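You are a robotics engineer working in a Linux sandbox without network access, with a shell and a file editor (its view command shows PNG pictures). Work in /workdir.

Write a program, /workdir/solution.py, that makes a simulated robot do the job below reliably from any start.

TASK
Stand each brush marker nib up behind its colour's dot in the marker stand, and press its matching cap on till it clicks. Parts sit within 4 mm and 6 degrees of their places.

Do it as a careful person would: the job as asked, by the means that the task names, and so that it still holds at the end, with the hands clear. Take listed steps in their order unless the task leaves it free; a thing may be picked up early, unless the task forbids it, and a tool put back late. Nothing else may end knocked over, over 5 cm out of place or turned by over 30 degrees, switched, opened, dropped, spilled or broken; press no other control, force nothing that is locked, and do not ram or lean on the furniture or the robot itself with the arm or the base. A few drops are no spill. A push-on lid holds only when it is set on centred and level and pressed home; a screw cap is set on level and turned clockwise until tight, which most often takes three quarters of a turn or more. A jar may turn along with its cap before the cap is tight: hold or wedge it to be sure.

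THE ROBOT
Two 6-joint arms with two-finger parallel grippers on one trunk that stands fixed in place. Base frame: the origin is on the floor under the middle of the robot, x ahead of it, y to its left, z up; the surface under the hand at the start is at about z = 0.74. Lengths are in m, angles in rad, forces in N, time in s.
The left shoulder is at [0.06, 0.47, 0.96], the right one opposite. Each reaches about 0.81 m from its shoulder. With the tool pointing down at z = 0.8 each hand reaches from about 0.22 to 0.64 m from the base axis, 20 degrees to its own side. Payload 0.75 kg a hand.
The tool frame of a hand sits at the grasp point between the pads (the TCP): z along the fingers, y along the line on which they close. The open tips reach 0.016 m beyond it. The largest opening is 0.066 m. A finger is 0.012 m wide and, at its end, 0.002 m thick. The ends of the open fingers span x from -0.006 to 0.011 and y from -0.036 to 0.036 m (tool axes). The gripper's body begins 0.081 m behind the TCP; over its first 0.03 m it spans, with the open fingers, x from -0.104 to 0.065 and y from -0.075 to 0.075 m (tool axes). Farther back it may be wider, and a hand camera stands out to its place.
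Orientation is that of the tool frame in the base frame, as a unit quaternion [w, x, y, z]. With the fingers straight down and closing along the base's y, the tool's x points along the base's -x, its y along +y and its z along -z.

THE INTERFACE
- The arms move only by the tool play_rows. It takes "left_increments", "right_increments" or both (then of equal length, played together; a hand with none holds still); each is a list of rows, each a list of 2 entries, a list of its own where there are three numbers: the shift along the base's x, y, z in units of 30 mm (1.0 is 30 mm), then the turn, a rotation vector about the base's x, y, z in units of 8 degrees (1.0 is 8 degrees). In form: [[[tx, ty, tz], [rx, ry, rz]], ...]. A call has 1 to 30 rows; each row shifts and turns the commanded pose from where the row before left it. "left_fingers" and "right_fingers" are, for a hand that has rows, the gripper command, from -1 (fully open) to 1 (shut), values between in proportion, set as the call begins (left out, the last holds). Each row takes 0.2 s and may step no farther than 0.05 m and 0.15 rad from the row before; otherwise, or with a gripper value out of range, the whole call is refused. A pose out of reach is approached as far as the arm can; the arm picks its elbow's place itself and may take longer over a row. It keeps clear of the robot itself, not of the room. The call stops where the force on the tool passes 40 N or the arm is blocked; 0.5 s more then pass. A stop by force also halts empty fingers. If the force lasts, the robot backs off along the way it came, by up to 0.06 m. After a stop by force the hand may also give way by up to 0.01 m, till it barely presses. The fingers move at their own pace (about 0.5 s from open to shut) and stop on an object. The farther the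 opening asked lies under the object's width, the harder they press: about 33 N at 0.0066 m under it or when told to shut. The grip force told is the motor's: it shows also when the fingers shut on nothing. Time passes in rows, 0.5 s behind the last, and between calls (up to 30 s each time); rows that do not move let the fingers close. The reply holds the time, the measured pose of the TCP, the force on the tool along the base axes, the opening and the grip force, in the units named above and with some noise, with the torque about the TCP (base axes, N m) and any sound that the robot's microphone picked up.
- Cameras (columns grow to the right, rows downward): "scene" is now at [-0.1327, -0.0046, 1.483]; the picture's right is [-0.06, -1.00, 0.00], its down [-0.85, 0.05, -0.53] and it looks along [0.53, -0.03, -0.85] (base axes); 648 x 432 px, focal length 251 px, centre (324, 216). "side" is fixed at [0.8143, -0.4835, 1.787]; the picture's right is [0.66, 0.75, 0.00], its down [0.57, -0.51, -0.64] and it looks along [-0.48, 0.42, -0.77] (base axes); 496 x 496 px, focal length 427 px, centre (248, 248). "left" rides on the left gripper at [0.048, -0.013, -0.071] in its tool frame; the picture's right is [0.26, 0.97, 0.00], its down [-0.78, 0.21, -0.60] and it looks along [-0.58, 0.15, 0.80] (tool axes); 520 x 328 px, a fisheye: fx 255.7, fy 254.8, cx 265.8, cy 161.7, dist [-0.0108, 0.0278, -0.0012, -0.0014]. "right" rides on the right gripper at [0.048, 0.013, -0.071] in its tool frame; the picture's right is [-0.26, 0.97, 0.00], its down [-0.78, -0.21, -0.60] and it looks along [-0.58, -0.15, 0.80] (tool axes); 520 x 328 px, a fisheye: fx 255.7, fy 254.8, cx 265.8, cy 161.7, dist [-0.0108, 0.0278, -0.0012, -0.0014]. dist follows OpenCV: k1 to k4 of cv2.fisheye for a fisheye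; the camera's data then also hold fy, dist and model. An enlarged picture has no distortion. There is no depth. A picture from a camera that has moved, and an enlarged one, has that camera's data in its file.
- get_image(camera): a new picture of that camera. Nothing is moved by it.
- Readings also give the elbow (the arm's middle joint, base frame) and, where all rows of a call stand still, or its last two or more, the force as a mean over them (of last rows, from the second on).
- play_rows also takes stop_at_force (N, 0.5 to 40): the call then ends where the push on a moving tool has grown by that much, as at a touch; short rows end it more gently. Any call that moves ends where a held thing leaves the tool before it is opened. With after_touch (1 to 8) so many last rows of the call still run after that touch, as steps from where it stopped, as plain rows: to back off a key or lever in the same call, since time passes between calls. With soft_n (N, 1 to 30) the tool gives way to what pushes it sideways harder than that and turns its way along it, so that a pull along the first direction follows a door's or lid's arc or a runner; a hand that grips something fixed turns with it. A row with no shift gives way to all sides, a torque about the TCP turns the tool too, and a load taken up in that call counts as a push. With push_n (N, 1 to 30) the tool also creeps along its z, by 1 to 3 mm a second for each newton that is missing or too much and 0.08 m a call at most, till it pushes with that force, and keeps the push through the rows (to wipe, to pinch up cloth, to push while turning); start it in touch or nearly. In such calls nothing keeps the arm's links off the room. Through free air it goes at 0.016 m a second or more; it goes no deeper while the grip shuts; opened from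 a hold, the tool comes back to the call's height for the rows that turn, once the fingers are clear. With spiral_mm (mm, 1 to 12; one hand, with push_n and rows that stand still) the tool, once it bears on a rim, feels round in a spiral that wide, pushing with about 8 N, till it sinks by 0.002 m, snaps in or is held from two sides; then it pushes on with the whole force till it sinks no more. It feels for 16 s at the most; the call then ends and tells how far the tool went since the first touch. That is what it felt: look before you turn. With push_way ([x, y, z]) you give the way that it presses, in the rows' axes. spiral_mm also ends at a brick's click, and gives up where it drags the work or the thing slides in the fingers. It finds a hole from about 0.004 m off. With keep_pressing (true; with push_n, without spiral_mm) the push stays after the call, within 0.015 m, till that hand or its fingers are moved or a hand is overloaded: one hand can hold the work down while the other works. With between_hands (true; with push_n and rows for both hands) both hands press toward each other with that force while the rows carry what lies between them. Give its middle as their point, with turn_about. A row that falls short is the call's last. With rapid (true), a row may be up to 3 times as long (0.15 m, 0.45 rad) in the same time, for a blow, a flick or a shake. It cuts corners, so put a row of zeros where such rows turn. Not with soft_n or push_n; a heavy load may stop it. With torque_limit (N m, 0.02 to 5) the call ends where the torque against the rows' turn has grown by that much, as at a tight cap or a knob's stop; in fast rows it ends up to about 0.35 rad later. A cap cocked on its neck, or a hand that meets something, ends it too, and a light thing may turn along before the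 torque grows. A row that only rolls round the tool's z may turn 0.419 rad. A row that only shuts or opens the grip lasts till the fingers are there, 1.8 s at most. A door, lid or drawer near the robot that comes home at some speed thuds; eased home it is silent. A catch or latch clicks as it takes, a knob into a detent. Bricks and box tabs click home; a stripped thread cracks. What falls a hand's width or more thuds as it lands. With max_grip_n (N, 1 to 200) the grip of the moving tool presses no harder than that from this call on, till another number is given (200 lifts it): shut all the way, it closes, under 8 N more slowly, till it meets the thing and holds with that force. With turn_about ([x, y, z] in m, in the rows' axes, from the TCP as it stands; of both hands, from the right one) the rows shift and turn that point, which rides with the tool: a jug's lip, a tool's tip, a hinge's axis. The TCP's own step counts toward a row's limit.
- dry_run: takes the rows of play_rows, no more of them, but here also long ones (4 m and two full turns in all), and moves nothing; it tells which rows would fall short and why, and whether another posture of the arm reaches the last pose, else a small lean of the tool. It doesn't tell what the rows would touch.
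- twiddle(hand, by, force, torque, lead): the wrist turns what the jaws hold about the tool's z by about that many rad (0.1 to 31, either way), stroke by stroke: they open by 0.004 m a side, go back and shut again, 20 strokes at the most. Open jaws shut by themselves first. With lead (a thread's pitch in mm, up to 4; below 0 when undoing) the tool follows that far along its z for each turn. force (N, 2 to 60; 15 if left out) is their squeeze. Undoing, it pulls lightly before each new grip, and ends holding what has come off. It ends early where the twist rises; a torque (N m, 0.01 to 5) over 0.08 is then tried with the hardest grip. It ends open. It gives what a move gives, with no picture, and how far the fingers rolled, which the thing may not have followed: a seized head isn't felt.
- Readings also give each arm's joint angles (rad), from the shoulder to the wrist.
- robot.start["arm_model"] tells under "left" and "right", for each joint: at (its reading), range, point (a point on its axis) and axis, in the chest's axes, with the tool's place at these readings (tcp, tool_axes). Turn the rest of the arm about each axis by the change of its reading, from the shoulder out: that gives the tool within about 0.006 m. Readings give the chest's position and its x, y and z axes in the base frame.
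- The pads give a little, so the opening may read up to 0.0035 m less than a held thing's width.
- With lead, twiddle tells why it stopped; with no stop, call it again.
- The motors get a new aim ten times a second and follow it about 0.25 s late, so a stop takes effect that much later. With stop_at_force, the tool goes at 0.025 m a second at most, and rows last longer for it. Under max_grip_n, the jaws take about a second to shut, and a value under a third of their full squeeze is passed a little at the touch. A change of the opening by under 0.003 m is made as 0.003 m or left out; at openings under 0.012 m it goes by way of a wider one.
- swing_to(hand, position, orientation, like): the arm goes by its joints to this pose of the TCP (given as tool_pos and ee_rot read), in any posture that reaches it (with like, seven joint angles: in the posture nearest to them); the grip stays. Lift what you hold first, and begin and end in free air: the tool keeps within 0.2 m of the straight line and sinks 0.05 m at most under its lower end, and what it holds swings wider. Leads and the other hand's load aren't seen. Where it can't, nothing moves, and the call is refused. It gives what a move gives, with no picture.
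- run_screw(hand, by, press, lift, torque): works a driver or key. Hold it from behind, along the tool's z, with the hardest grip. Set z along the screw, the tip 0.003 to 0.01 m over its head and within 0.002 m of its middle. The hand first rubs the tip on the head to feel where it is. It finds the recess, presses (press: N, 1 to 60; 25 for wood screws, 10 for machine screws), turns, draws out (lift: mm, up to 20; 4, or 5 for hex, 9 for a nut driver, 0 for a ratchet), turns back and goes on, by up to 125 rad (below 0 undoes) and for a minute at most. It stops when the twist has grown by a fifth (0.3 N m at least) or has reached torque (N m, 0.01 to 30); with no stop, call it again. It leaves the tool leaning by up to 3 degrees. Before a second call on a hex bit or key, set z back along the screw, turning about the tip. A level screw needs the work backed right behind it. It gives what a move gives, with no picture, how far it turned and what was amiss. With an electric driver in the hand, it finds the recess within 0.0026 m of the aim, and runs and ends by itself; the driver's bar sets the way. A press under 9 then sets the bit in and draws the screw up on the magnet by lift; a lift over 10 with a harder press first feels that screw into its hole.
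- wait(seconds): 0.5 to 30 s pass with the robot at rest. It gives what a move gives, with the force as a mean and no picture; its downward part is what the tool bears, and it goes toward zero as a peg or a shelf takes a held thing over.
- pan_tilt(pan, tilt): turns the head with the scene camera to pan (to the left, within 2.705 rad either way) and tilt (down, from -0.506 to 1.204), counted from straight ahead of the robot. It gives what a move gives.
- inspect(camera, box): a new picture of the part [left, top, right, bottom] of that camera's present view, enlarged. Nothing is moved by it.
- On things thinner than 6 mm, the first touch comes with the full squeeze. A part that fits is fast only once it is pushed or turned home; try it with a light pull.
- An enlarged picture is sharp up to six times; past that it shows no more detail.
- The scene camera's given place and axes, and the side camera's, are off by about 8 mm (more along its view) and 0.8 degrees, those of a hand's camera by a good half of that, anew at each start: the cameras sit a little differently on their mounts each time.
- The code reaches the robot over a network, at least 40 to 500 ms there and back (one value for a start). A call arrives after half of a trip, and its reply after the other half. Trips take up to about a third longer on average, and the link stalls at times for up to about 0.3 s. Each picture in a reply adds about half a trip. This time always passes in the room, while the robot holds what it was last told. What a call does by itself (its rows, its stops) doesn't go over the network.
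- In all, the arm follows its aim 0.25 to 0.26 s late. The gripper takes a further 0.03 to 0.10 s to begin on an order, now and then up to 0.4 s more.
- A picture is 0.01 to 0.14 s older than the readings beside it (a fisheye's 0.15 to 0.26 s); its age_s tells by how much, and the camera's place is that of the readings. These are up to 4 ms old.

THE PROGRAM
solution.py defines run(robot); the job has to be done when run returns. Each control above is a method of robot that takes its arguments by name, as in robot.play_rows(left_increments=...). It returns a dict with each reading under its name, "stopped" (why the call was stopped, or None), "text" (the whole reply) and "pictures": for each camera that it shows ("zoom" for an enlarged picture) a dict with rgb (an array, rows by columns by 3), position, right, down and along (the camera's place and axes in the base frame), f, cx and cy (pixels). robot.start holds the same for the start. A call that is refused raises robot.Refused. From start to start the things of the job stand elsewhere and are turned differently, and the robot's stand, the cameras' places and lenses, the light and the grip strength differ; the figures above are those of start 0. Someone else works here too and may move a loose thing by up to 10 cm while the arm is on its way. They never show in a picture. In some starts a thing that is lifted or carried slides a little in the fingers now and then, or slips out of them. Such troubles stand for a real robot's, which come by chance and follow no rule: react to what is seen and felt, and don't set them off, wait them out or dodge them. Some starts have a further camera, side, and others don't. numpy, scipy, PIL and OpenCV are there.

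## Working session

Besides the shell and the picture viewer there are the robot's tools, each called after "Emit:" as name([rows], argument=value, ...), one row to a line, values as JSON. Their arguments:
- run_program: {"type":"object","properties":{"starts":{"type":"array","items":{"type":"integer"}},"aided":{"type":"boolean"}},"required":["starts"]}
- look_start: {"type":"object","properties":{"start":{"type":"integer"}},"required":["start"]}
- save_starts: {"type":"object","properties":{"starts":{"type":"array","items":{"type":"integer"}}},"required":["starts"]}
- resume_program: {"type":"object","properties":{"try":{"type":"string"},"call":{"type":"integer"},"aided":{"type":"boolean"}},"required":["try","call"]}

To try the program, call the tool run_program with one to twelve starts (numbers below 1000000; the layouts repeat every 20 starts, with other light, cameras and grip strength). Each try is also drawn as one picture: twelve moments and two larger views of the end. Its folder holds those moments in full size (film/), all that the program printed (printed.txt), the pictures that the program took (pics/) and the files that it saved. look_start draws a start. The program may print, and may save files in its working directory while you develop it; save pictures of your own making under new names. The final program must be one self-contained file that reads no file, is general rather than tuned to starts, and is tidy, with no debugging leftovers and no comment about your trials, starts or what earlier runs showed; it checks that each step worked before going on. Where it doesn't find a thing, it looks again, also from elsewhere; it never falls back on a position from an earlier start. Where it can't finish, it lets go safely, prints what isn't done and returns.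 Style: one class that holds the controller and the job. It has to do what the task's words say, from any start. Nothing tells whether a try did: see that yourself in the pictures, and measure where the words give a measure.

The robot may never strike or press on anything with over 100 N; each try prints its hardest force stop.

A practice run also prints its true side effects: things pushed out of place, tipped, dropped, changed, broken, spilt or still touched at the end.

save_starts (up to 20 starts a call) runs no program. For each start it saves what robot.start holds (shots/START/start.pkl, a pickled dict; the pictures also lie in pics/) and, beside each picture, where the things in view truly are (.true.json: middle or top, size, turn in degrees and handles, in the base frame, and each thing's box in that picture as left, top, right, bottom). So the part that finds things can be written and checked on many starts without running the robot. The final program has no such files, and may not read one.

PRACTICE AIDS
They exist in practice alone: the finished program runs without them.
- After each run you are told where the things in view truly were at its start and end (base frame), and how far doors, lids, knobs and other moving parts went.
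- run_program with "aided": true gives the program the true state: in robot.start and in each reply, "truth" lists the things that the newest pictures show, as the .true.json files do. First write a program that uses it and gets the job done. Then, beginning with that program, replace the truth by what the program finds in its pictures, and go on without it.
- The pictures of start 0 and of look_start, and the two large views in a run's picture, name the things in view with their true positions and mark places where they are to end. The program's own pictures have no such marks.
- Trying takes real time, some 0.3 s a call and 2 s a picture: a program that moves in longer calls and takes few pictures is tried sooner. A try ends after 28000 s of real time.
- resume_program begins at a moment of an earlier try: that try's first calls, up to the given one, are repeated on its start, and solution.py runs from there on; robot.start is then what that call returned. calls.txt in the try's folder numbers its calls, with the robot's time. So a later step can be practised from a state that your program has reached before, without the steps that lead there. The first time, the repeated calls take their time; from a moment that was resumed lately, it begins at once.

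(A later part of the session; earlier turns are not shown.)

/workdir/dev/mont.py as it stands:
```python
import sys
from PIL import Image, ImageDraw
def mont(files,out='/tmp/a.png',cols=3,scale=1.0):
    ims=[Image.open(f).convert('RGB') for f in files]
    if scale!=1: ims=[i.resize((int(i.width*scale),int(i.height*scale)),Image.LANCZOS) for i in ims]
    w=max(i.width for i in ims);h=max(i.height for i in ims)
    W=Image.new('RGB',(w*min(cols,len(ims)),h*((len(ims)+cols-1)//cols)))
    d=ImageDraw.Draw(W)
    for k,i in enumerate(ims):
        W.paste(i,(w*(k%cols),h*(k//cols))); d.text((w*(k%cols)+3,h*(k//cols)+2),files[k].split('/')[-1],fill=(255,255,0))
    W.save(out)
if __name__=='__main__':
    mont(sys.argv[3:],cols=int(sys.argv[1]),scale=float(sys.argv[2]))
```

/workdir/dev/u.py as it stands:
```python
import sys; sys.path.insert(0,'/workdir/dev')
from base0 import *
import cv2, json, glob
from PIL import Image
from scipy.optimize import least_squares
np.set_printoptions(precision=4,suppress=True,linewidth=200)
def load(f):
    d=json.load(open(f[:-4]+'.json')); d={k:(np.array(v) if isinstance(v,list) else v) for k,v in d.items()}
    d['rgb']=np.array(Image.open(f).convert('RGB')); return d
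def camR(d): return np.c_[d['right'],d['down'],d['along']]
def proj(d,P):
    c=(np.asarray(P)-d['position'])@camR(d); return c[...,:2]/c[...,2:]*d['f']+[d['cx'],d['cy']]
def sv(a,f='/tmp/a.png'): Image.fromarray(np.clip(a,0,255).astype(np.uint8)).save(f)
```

```bash
cd /workdir; cat dev/v0.py; cat solution.py | sed -n '/^class C/,$p' | head -150
```

```text
from u import *
from types import SimpleNamespace as NS
COL=('yellow','orange','red','pink','purple','blue','teal','green')
WOOD,GREY,DARK=8,9,10
def classify(rgb):
    hsv=cv2.cvtColor(rgb,cv2.COLOR_RGB2HSV); h,s,v=hsv[...,0],hsv[...,1],hsv[...,2]
    lab=np.full(h.shape,GREY,np.uint8)
    lab[(h>10)&(h<50)&(s>0.25)]=WOOD
    for i,(a,b,smin) in enumerate([(41,70,.62),(14,36,.72),(345,372,.6),(305,348,.25),(252,295,.42),(210,248,.55),(168,200,.55),(95,150,.42)]):
        lab[((h-a)%360<b-a)&(s>smin)&((s<0.62) if i==3 else True)]=i
    lab[v<22]=DARK
    return lab
def view(d,wb=np.ones(3)):
    rgb=cv2.GaussianBlur(d['rgb'].astype(np.float32),(0,0),0.8)*wb.astype(np.float32)
    return NS(rgb=rgb,lab=classify(rgb),f=d['f'],c=np.array([d['cx'],d['cy']])-0.5,p=np.array(d['position']),R=orth(camR(d)))
def pr(v,X):
    c=(X-v.p)@v.R; return c[...,:2]/np.maximum(c[...,2:],1e-3)*v.f+v.c
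def ray(v,uv):
    d=np.concatenate([(uv-v.c)/v.f,np.ones(uv.shape[:-1]+(1,))],-1)@v.R.T; return d/np.linalg.norm(d,axis=-1,keepdims=True)
XS=(np.arange(8)-3.5)*0.036
G=dict(hy=0.012,hz=-0.0018,hr=0.0076,dy=-0.024,dr=0.00996,sy0=-0.0371,sy1=-0.0109,sx=0.15,sz=0.0002,L=0.155,W=0.045,H=0.044)
def stand_model(G=G):
    X=[];N=[];K=[];T=[]
    a=np.arange(12)*np.pi/6; n=np.c_[np.cos(a),np.sin(a),0*a]
    def add(x,n,k,t=None):
        n=np.broadcast_to(n,x.shape); X.append(x);N.append(n);K.append(np.full(len(x),k));T.append(np.cross([0,0,1],n) if t is None else np.broadcast_to(t,x.shape))
    for i,x in enumerate(XS):
        add(np.array([x,G['dy'],G['sz']])+G['dr']*n,n,i)
        add(np.array([x,G['hy'],G['hz']])+G['hr']*n,n,8)
    ln=lambda a,b,k:np.linspace(a,b,k+2)[1:-1]
    for sg,y in((-1,G['sy0']),(1,G['sy1'])):
        add(ln([-.15,y,G['sz']],[.15,y,G['sz']],24),[0,sg,0],9)
        add(ln([sg*G['sx'],-.037,G['sz']],[sg*G['sx'],-.011,G['sz']],4),[sg,0,0],9)
        for z,k in((0,10),(-G['H'],11)):
            add(ln([-.155,sg*G['W'],z],[.155,sg*G['W'],z],24),[0,sg,0],k)
            add(ln([sg*G['L'],-.045,z],[sg*G['L'],.045,z],10),[sg,0,0],k)
        for s2 in(-1,1): add(ln([sg*G['L'],s2*G['W'],0],[sg*G['L'],s2*G['W'],-.036],6),np.array([sg,s2,0])*.7071,12,[0,0,1.])
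    return [np.concatenate(x) for x in(X,N,T,K)]
def profiles(v,uv,n,reach):
    t=np.arange(-reach-4,reach+5,dtype=np.float32); g=(uv[:,None]+n[:,None]*t[:,None]).astype(np.float32)
    P=cv2.remap(v.rgb,g[...,0],g[...,1],cv2.INTER_LINEAR,borderMode=cv2.BORDER_REPLICATE)
    H,W=v.lab.shape; ok=(g[...,0]>=0)&(g[...,0]<=W-1)&(g[...,1]>=0)&(g[...,1]<=H-1)
    return P,ok
def edge_search(v,uv,n,reach,test):
    P,ok=profiles(v,uv,n,reach); lab=classify(P)
    A,Bc=P[:,1:-7],P[:,7:-1]; good=test(lab[:,1:-7],lab[:,7:-1],A,Bc)&ok[:,1:-7]&ok[:,7:-1]
    grad=np.linalg.norm(P[:,5:-3]-P[:,3:-5],axis=-1)
    sc=grad*good/(1+(np.arange(-reach,reach+1)/reach)**2); k=sc.argmax(1); i=np.arange(len(uv))
    w=P[i[:,None],k[:,None]+np.arange(1,8)]; d=w[:,-1]-w[:,0]
    m=np.einsum('nkc,nc->nk',w-w[:,:1],d)/np.maximum((d*d).sum(1),1)[:,None]
    off=k-reach+(3.5-m.sum(1))
    return off,(sc[i,k]>4)&(np.abs(3.5-m.sum(1))<1.0)&(np.linalg.norm(d,axis=1)>18)
SM=stand_model()
def stand_edges(v,c,Rs,reach):
    X,N,T,K=SM; e=(v.p-c)@Rs-X; face=(e*N).sum(1)
    vis=np.ones(len(K),bool)
    vis[K==10]=face[K==10]<0; vis[K==11]=False
    vis[K==12]=(e[:,0]*N[:,0]*e[:,1]*N[:,1]<0)[K==12]
    vis[K==8]=(face<0.6*e[:,2])[K==8]
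    Xw=c+X@Rs.T; uv=pr(v,Xw); t=pr(v,Xw+1e-4*T@Rs.T)-uv; o=pr(v,Xw+1e-4*N@Rs.T)-uv
    n=np.c_[t[:,1],-t[:,0]]; n/=np.linalg.norm(n,axis=1,keepdims=True)+1e-12; s=(n*o).sum(1); n*=np.sign(s)[:,None]
    H,W=v.lab.shape
    vis&=(uv[:,0]>2)&(uv[:,0]<W-3)&(uv[:,1]>2)&(uv[:,1]<H-3)&(np.abs(s)*10>np.where(K<10,0.45,0))&((Xw-v.p)@v.R[:,2]>0.02)
    idx=np.nonzero(vis)[0]; k=K[idx][:,None]
    if len(idx)==0: return idx,uv[:0],n[:0]
    def test(a,b,A,B):
        va,vb=A.max(-1),B.max(-1)
        return np.where(k<8,(a==k)&(b==GREY)&(B.min(-1)>np.maximum(0.62*va,80)),np.where(k==8,(b==WOOD)&(va<0.6*vb)&(A[...,0]>A[...,2]+2)&((a>=8)|(a==1)),np.where(k==9,(a==GREY)&(b==WOOD)&(A.min(-1)>0.8*vb),(a==WOOD)&(b==GREY)&(vb>np.where(k==11,25,55)))))
    off,ok=edge_search(v,uv[idx],n[idx],reach,test)
    idx=idx[ok]; return idx,uv[idx]+n[idx]*off[ok,None],n[idx]
def find_dots(v,c,Rs,tol=0.25):
    D=c+np.c_[XS,XS*0-0.024,XS*0]@Rs.T; cand=[]
    for i in range(8):
        if (D[i]-v.p)@v.R[:,2]<0.02: continue
        u=pr(v,D[i]); ar=np.pi*abs(np.linalg.det([pr(v,D[i]+0.01*Rs[:,0])-u,pr(v,D[i]+0.01*Rs[:,1])-u]))
        n,l,st,ce=cv2.connectedComponentsWithStats((v.lab==i).astype(np.uint8))
        for j in range(1,n):
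            x,y,w,h,a=st[j]
            if not 0.3*ar<a<2.5*ar or a<12 or x==0 or y==0 or x+w>=l.shape[1] or y+h>=l.shape[0]: continue
            r=ray(v,ce[j])
            if np.linalg.norm(r-unit(D[i]-v.p))>tol: continue
            sl=np.s_[max(y-4,0):y+h+4,max(x-4,0):x+w+4]; m=(l[sl]==j).astype(np.uint8)
            ring=cv2.dilate(m,np.ones((7,7)))>cv2.dilate(m,np.ones((5,5)))
            if ((v.lab[sl][ring]==GREY)&(v.rgb[sl][ring].min(-1)>0.65*v.rgb[sl][m>0].max(-1).mean())).mean()>0.5 and (v.rgb[sl][ring].max(-1)<50).mean()<0.05: cand.append((i,ce[j],r))
    best=[]
    for i,ce,r in cand:
        d=r-unit(D[i]-v.p); S={}
        for k,c2,r2 in cand:
            e=np.linalg.norm(r2-unit(D[k]-v.p)-d)
            if e<0.09 and (k not in S or e<S[k][0]): S[k]=(e,c2)
        if len(S)>len(best): best=[(k,x[1]) for k,x in S.items()]
    return D[[k for k,_ in best]],np.array([u for _,u in best])
def moved(v,x): return NS(**{**v.__dict__,'p':v.p+x[:3],'R':Rv(x[3:])@v.R})
def pnp(v,c,Rs,sp=0.012,sr=0.06):
    D,U=find_dots(v,c,Rs)
    if len(D)<3: return None
    w=np.r_[[1/sp]*3,[1/sr]*3]
    x=least_squares(lambda x:np.r_[(pr(moved(v,x),D)-U).ravel(),x*w],np.zeros(6),loss='soft_l1',f_scale=2).x
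    for reach in(14,8,4,3):
        idx,U,n=stand_edges(moved(v,x),c,Rs,reach); X=c+SM[0][idx]@Rs.T
        s=least_squares(lambda x:np.r_[((pr(moved(v,x),X)-U)*n).sum(1),x*w*0.3],x,loss='cauchy',f_scale=reach/6,x_scale=1/w); x=s.x
    return NS(v=moved(v,x),x=x,idx=idx,U=U,n=n,res=s.fun[:-6],cov=np.linalg.inv(s.jac.T@s.jac))
```

View /workdir/start0/pics/000_side.png

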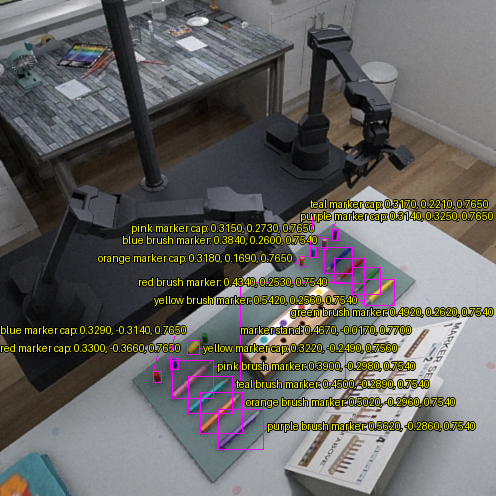

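```bash
cd /workdir; cat solution.py | tail -60; head -40 /tmp/all.txt; ls runs/006_start0/pics | head -20; python3 dev/mont.py 2 1 start0/pics/000_scene.png shots/0/pics/*left.png runs/006_start0/pics/00[1-2]*.png
```

```text
    rows=[]
    for p,R in P:
        rows.append([((p-s.cmd[h][0])/0.03).tolist(),(rv(R@s.cmd[h][1].T)/np.radians(8)).tolist()]); s.cmd[h]=(p,R)
    if 'fingers' in k: k[h+'_fingers']=k.pop('fingers')
    r=s.r.play_rows(**{h+'_increments':rows},**k); s.last=r; s.rec(tag,r,hand=h)
    if r['stopped']: print('STOP',tag,r['stopped'])
    return r
B.poses=poses
def gojoint(s,h,q,tag='',**k):
    q0=ik(h,*s.cmd[h]); P=[fk(h,q0+(q-q0)*t) for t in np.linspace(0,1,21)]
    n=max(max(np.linalg.norm(a[0]-b[0])/0.035,np.linalg.norm(rv(a[1]@b[1].T))/0.12) for a,b in zip(P,P[1:]))*20
    n=int(n)+1; P=[fk(h,q0+(q-q0)*t) for t in np.linspace(0,1,n+1)[1:]]+[fk(h,q)]*3
    for i in range(0,len(P),30): r=s.poses(h,P[i:i+30],tag,**k)
    return r
B.gojoint=gojoint
CAMP={'left':np.array([0.048,-0.013,-0.071]),'right':np.array([0.048,0.013,-0.071])}
def orth(M): U,_,V=np.linalg.svd(M); return U@V
CAMR={'left':orth(np.array([[0.26,0.97,0],[-0.78,0.21,-0.6],[-0.58,0.15,0.8]]).T),'right':orth(np.array([[-0.26,0.97,0],[-0.78,-0.21,-0.6],[-0.58,-0.15,0.8]]).T)}
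def fish(c):
    r=np.hypot(c[...,0],c[...,1]); t=np.arctan2(r,c[...,2]); td=t*(1-0.0108*t**2+0.0278*t**4-0.0012*t**6-0.0014*t**8)
    return c[...,:2]*(td/r)[...,None]*[255.7,254.8]+[265.8,161.7]
def run(robot):
    b=B(robot); rng=np.random.default_rng(1)
    st=[t for t in robot.start['truth'] if t['name']=='marker stand'][0]; c=np.array(st['centre'])+[0,0,0.022]
    Rs=Rz(np.radians(st['yaw'])); corners=c+np.array([[x,y,0] for x in(-.16,.16) for y in(-.05,.05)])@Rs.T
    park={h:ik(h,np.array([0.3,0.5*sg,1.0]),DOWN) for h,sg in(('left',1),('right',-1))}
    for h in park: b.gojoint(h,park[h],'park')
    sc=robot.start['pictures']['scene']
    def szoom(p,tag,w=54):
        v=(p-sc['position'])@np.c_[sc['right'],sc['down'],sc['along']]; u=v[:2]/v[2]*sc['f']+[324,216]
        b.zoom('scene',[u[0]-w,u[1]-w/1.5,u[0]+w,u[1]+w/1.5],tag)
    b.img('scene','scene')
    szoom(c,'stand',64)
    for sg in(1,-1): szoom(c+[-0.03,sg*0.28,-0.04],'side',70)
    for h in park:
        n=0
        while n<30:
            p=np.array([rng.uniform(0.25,c[0]+0.03),rng.uniform(-0.3,0.3),rng.uniform(0.88,1.0)])
            R=Rz(rng.uniform(-np.pi,np.pi))@Ry(rng.uniform(np.radians(115),np.pi))@Rz(rng.uniform(-np.pi,np.pi))
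            q=ik(h,p,R)
            if q is None or not(0.4<q[4]<2.1 and abs(q[3])<1.8 and abs(q[5])<2.9 and q[2]>0.6 and q[1]<1.15): continue
            box=p+np.array([[x,y,z] for x in(-.11,.065) for y in(-.075,.075) for z in(-.08,-.14)])@R.T
            if box[:,2].min()<0.86 or box[:,0].max()>c[0]+0.1: continue
            cc=(corners-p-R@CAMP[h])@(R@CAMR[h])
            if cc[:,2].min()<0.05: continue
            uv=fish(cc); m=fish(cc.mean(0))
            if not(130<m[0]<400 and 20<m[1]<130): continue
            q0=ik(h,*b.cmd[h]); ok=True
            for t in np.linspace(0,1,15):
                pp,RR=fk(h,q0+(q-q0)*t); box=pp+np.array([[0,0,0.016]]+[[x,y,z] for x in(-.11,.065) for y in(-.075,.075) for z in(-.08,-.14)])@RR.T
                if box[:,2].min()<0.83 or box[:,0].max()>c[0]+0.11: ok=False
            if not ok or np.abs(q-q0).max()>2.2: continue
            n+=1
            b.gojoint(h,q,'go')
            lo=np.clip(uv.min(0),0,[500,300]); hi=np.clip(uv.max(0),lo+20,[520,328])
            b.zoom(h,[*lo,*hi],'cal')
            if n<=8: szoom(p-R[:,2]*0.07,'grip',64)
        b.gojoint(h,ik(h,b.cmd[h][0]+[0,0,0.0],b.cmd[h][1])+[0,-0.3,0,0,0,0],'up')
        b.gojoint(h,park[h],'park')
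    b.save()
== 0 ['scene', 'right', 'left', 'side'] [0.3583, 0.3206, 1.0303] [0.3492, -0.0454, 0.9729] [-0.061, 1.012] [0.0002, 0.0, 0.9599] [-0.1327 -0.0046  1.483 ] 251.0 255.7 [0.06, 0.47, 0.0]
   red marker cap         [0.33, -0.366, 0.765] [0.016, 0.016, 0.035] 91.0 0 [0.748, 0.783] {}
   blue marker cap        [0.329, -0.314, 0.765] [0.016, 0.016, 0.035] 91.0 0 [0.748, 0.783] {}
   yellow marker cap      [0.322, -0.249, 0.756] [0.016, 0.016, 0.035] -71.0 90 [0.748, 0.764] {}
   orange marker cap      [0.318, 0.169, 0.765] [0.016, 0.016, 0.035] 91.0 0 [0.748, 0.783] {}
   teal marker cap        [0.317, 0.221, 0.765] [0.016, 0.016, 0.035] 91.0 0 [0.748, 0.783] {}
   pink marker cap        [0.315, 0.273, 0.765] [0.016, 0.016, 0.035] 91.0 0 [0.748, 0.783] {}
   purple marker cap      [0.314, 0.325, 0.765] [0.016, 0.016, 0.035] 91.0 0 [0.748, 0.783] {}
   pink brush marker      [0.39, -0.298, 0.754] [0.012, 0.014, 0.132] 71.0 90 [0.748, 0.76] {}
   teal brush marker      [0.45, -0.289, 0.754] [0.012, 0.014, 0.132] 67.0 90 [0.748, 0.76] {}
   orange brush marker    [0.502, -0.296, 0.754] [0.012, 0.014, 0.132] 69.0 90 [0.748, 0.76] {}
   purple brush marker    [0.562, -0.286, 0.754] [0.012, 0.014, 0.132] 66.0 90 [0.748, 0.76] {}
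   blue brush marker      [0.384, 0.26, 0.754] [0.012, 0.014, 0.132] 117.0 90 [0.748, 0.76] {}
   red brush marker       [0.434, 0.253, 0.754] [0.012, 0.014, 0.132] 113.0 90 [0.748, 0.76] {}
   green brush marker     [0.492, 0.262, 0.754] [0.012, 0.014, 0.132] 115.0 90 [0.748, 0.76] {}
   yellow brush marker    [0.542, 0.256, 0.754] [0.012, 0.014, 0.132] 112.0 90 [0.748, 0.76] {}
   marker stand           [0.467, -0.017, 0.77] [0.31, 0.09, 0.044] -89.0 0 [0.748, 0.792] {}
== 1 ['scene', 'right', 'left', 'side'] [0.4278, 0.316, 1.0273] [0.3482, -0.0521, 1.0259] [-0.192, 0.695] [-0.0, -0.0, 0.9602] [-0.1155 -0.0178  1.51  ] 264.2 255.7 [0.06, 0.47, 0.0]
   red marker cap         [0.37, -0.383, 0.765] [0.016, 0.016, 0.035] 89.0 0 [0.748, 0.783] {}
   blue marker cap        [0.371, -0.331, 0.765] [0.016, 0.016, 0.035] 89.0 0 [0.748, 0.783] {}
   yellow marker cap      [0.372, -0.279, 0.765] [0.016, 0.016, 0.035] 89.0 0 [0.748, 0.783] {}
   orange marker cap      [0.366, 0.17, 0.756] [0.016, 0.016, 0.035] -15.0 90 [0.748, 0.764] {}
   teal marker cap        [0.371, 0.21, 0.756] [0.016, 0.016, 0.035] -18.0 90 [0.748, 0.764] {}
   pink marker cap        [0.382, 0.257, 0.765] [0.016, 0.016, 0.035] 89.0 0 [0.748, 0.783] {}
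   purple marker cap      [0.383, 0.309, 0.765] [0.016, 0.016, 0.035] 89.0 0 [0.748, 0.783] {}
   pink brush marker      [0.433, -0.317, 0.754] [0.012, 0.014, 0.132] 70.0 90 [0.748, 0.76] {}
   teal brush marker      [0.494, -0.31, 0.754] [0.012, 0.014, 0.132] 66.0 90 [0.748, 0.76] {}
   orange brush marker    [0.545, -0.319, 0.754] [0.012, 0.014, 0.132] 69.0 90 [0.748, 0.76] {}
   purple brush marker    [0.605, -0.312, 0.754] [0.012, 0.014, 0.132] 65.0 90 [0.748, 0.76] {}
   blue brush marker      [0.45, 0.241, 0.754] [0.012, 0.014, 0.132] 114.0 90 [0.748, 0.76] {}
   red brush marker       [0.499, 0.232, 0.754] [0.012, 0.014, 0.132] 109.0 90 [0.748, 0.76] {}
   green brush marker     [0.558, 0.239, 0.754] [0.012, 0.014, 0.132] 112.0 90 [0.748, 0.76] {}
   yellow brush marker    [0.608, 0.23, 0.754] [0.012, 0.014, 0.132] 108.0 90 [0.748, 0.76] {}
   marker stand           [0.52, -0.031, 0.77] [0.31, 0.09, 0.044] 13.0 0 [0.748, 0.792] {}
== 2 ['scene', 'right', 'left', 'side'] [0.4284, 0.389, 1.0519] [0.2862, 0.0133, 0.9728] [-0.147, 0.906] [0.0, -0.0002, 0.96] [-0.1245 -0.0122  1.4892] 269.6 255.7 [0.06, 0.47, 0.0]
   red marker cap         [0.294, -0.337, 0.756] [0.016, 0.016, 0.035] 132.0 90 [0.748, 0.764] {}
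   blue marker cap        [0.278, -0.287, 0.765] [0.016, 0.016, 0.035] 91.0 0 [0.748, 0.783] {}
   yellow marker cap      [0.278, -0.235, 0.765] [0.016, 0.016, 0.035] 91.0 0 [0.748, 0.783] {}
   orange marker cap      [0.272, 0.197, 0.765] [0.016, 0.016, 0.035] 91.0 0 [0.748, 0.783] {}
   teal marker cap        [0.288, 0.264, 0.756] [0.016, 0.016, 0.035] 155.0 90 [0.748, 0.764] {}
000_left.json
000_left.png
000_right.json
000_right.png
000_scene.json
000_scene.png
000_side.json
000_side.png
004_scene.json
004_scene.png
005_zoom.json
005_zoom.png
006_zoom.json
006_zoom.png
007_zoom.json
007_zoom.png
010_zoom.json
010_zoom.png
011_zoom.json
011_zoom.pngTraceback (most recent call last):
  File "/workdir/dev/mont.py", line 13, in <module>
    mont(sys.argv[3:],cols=int(sys.argv[1]),scale=float(sys.argv[2]))
    ~~~~^^^^^^^^^^^^^^^^^^^^^^^^^^^^^^^^^^^^^^^^^^^^^^^^^^^^^^^^^^^^^
  File "/workdir/dev/mont.py", line 4, in mont
    ims=[Image.open(f).convert('RGB') for f in files]
         ~~~~~~~~~~^^^
    fp = builtins.open(filename, "rb")
FileNotFoundError: [Errno 2] No such file or directory: 'runs/006_start0/pics/00[1-2]*.png'
```

View /tmp/a.png

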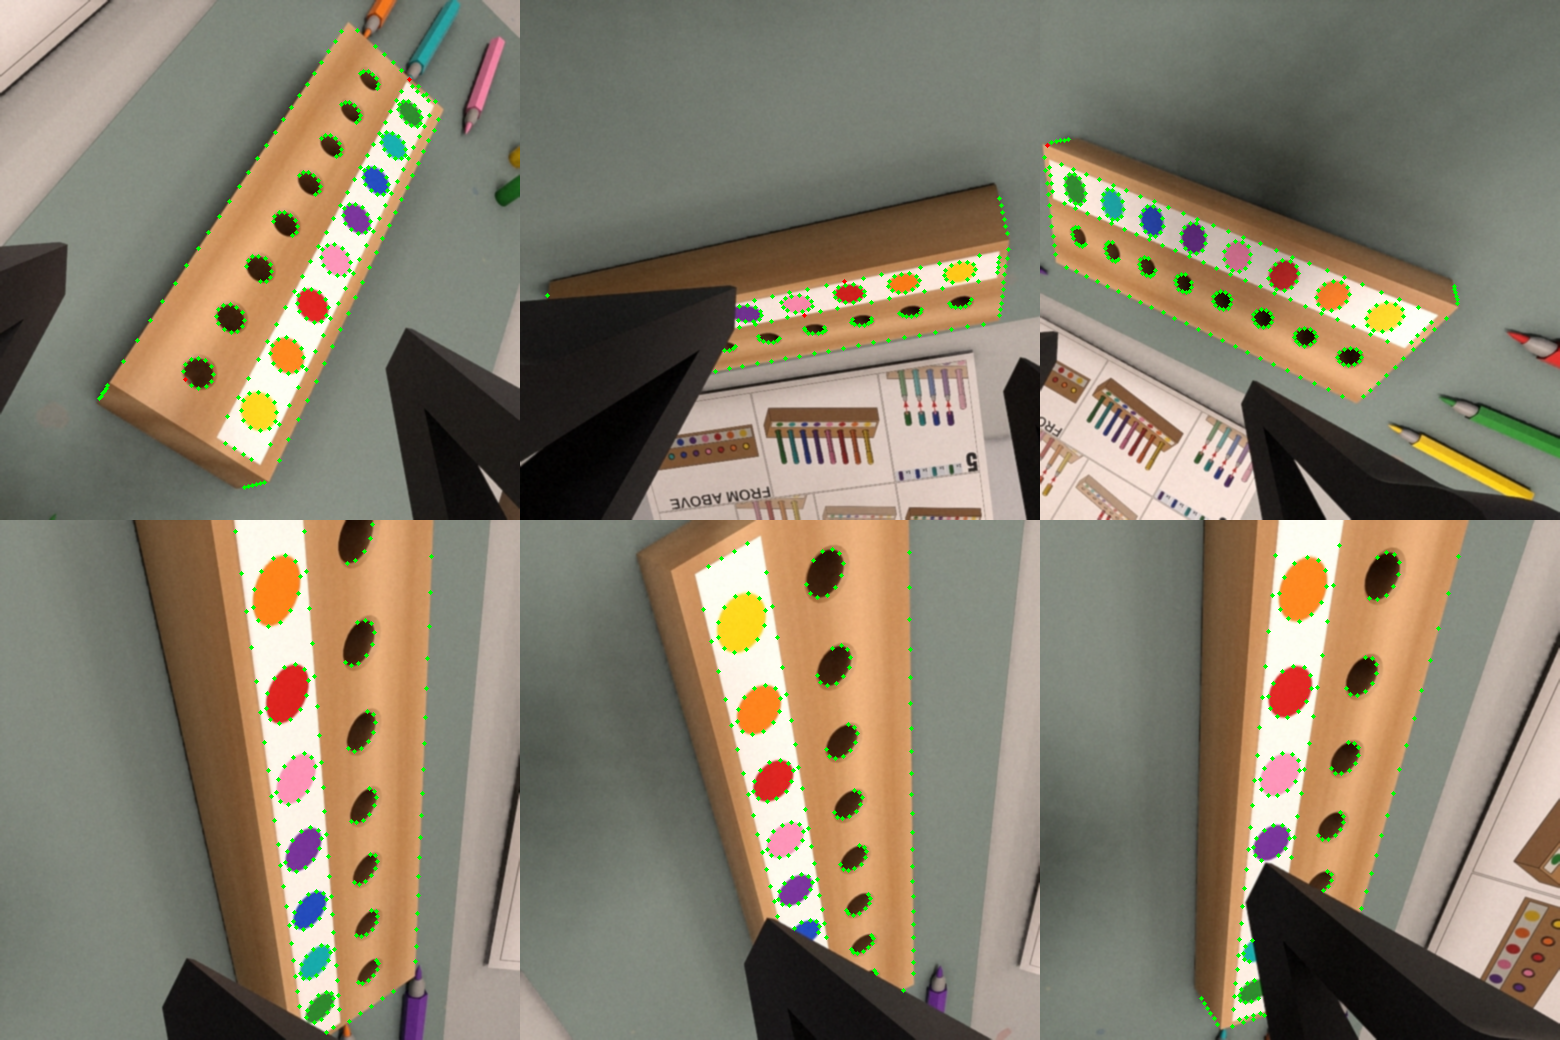

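```bash
cd /workdir; ls shots/0 shots/0/pics; python3 - <<'E'
import sys; sys.path.insert(0,'dev')
from u import *
ims=[]
for s in range(20):
    f=glob.glob(f'shots/{s}/pics/*scene.png')[0]; d=load(f)
    xs=np.linspace(0.85,0.1,300); ys=np.linspace(0.6,-0.6,480)
    X=np.stack(np.meshgrid(xs,ys,indexing='ij')+(np.full((300,480),0.755),),-1)
    uv=(proj(d,X)-0.5).astype(np.float32)
    im=cv2.remap(d['rgb'],uv[...,0],uv[...,1],cv2.INTER_CUBIC)
    cv2.putText(im,str(s),(5,20),0,0.7,(255,255,0),2)
    ims.append(im)
sv(np.vstack([np.hstack(ims[i:i+4]) for i in range(0,20,4)]))
E
grep "marker stand" /tmp/all.txt | cat -n
```

```text
shots/0:
pics
start.pkl

shots/0/pics:
000_left.json
000_left.png
000_left.true.json
000_right.json
000_right.png
000_right.true.json
000_scene.json
000_scene.png
000_scene.true.json
000_side.json
000_side.png
000_side.true.json
     1	   marker stand           [0.467, -0.017, 0.77] [0.31, 0.09, 0.044] -89.0 0 [0.748, 0.792] {}
     2	   marker stand           [0.52, -0.031, 0.77] [0.31, 0.09, 0.044] 13.0 0 [0.748, 0.792] {}
     3	   marker stand           [0.403, 0.006, 0.77] [0.31, 0.09, 0.044] 123.0 0 [0.748, 0.792] {}
     4	   marker stand           [0.408, 0.004, 0.77] [0.31, 0.09, 0.044] -107.0 0 [0.748, 0.792] {}
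     5	   marker stand           [0.462, 0.001, 0.77] [0.31, 0.09, 0.044] -89.0 0 [0.748, 0.792] {}
     6	   marker stand           [0.54, 0.004, 0.77] [0.31, 0.09, 0.044] -3.0 0 [0.748, 0.792] {}
     7	   marker stand           [0.495, 0.033, 0.77] [0.31, 0.09, 0.044] 38.0 0 [0.748, 0.792] {}
     8	   marker stand           [0.516, -0.046, 0.77] [0.31, 0.09, 0.044] -88.0 0 [0.748, 0.792] {}
     9	   marker stand           [0.42, -0.106, 0.77] [0.31, 0.09, 0.044] -4.0 0 [0.748, 0.792] {}
    10	   marker stand           [0.464, -0.068, 0.77] [0.31, 0.09, 0.044] 9.0 0 [0.748, 0.792] {}
    11	   marker stand           [0.516, 0.066, 0.77] [0.31, 0.09, 0.044] -91.0 0 [0.748, 0.792] {}
    12	   marker stand           [0.564, -0.059, 0.77] [0.31, 0.09, 0.044] -91.0 0 [0.748, 0.792] {}
    13	   marker stand           [0.417, -0.055, 0.77] [0.31, 0.09, 0.044] 7.0 0 [0.748, 0.792] {}
    14	   marker stand           [0.466, -0.024, 0.77] [0.31, 0.09, 0.044] -60.0 0 [0.748, 0.792] {}
    15	   marker stand           [0.451, -0.035, 0.77] [0.31, 0.09, 0.044] -180.0 0 [0.748, 0.792] {}
    16	   marker stand           [0.566, 0.031, 0.77] [0.31, 0.09, 0.044] -91.0 0 [0.748, 0.792] {}
    17	   marker stand           [0.453, 0.075, 0.77] [0.31, 0.09, 0.044] 29.0 0 [0.748, 0.792] {}
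    18	   marker stand           [0.514, 0.0, 0.77] [0.31, 0.09, 0.044] -92.0 0 [0.748, 0.792] {}
    19	   marker stand           [0.507, -0.014, 0.77] [0.31, 0.09, 0.044] -89.0 0 [0.748, 0.792] {}
    20	   marker stand           [0.568, 0.0, 0.77] [0.31, 0.09, 0.044] -90.0 0 [0.748, 0.792] {}
```

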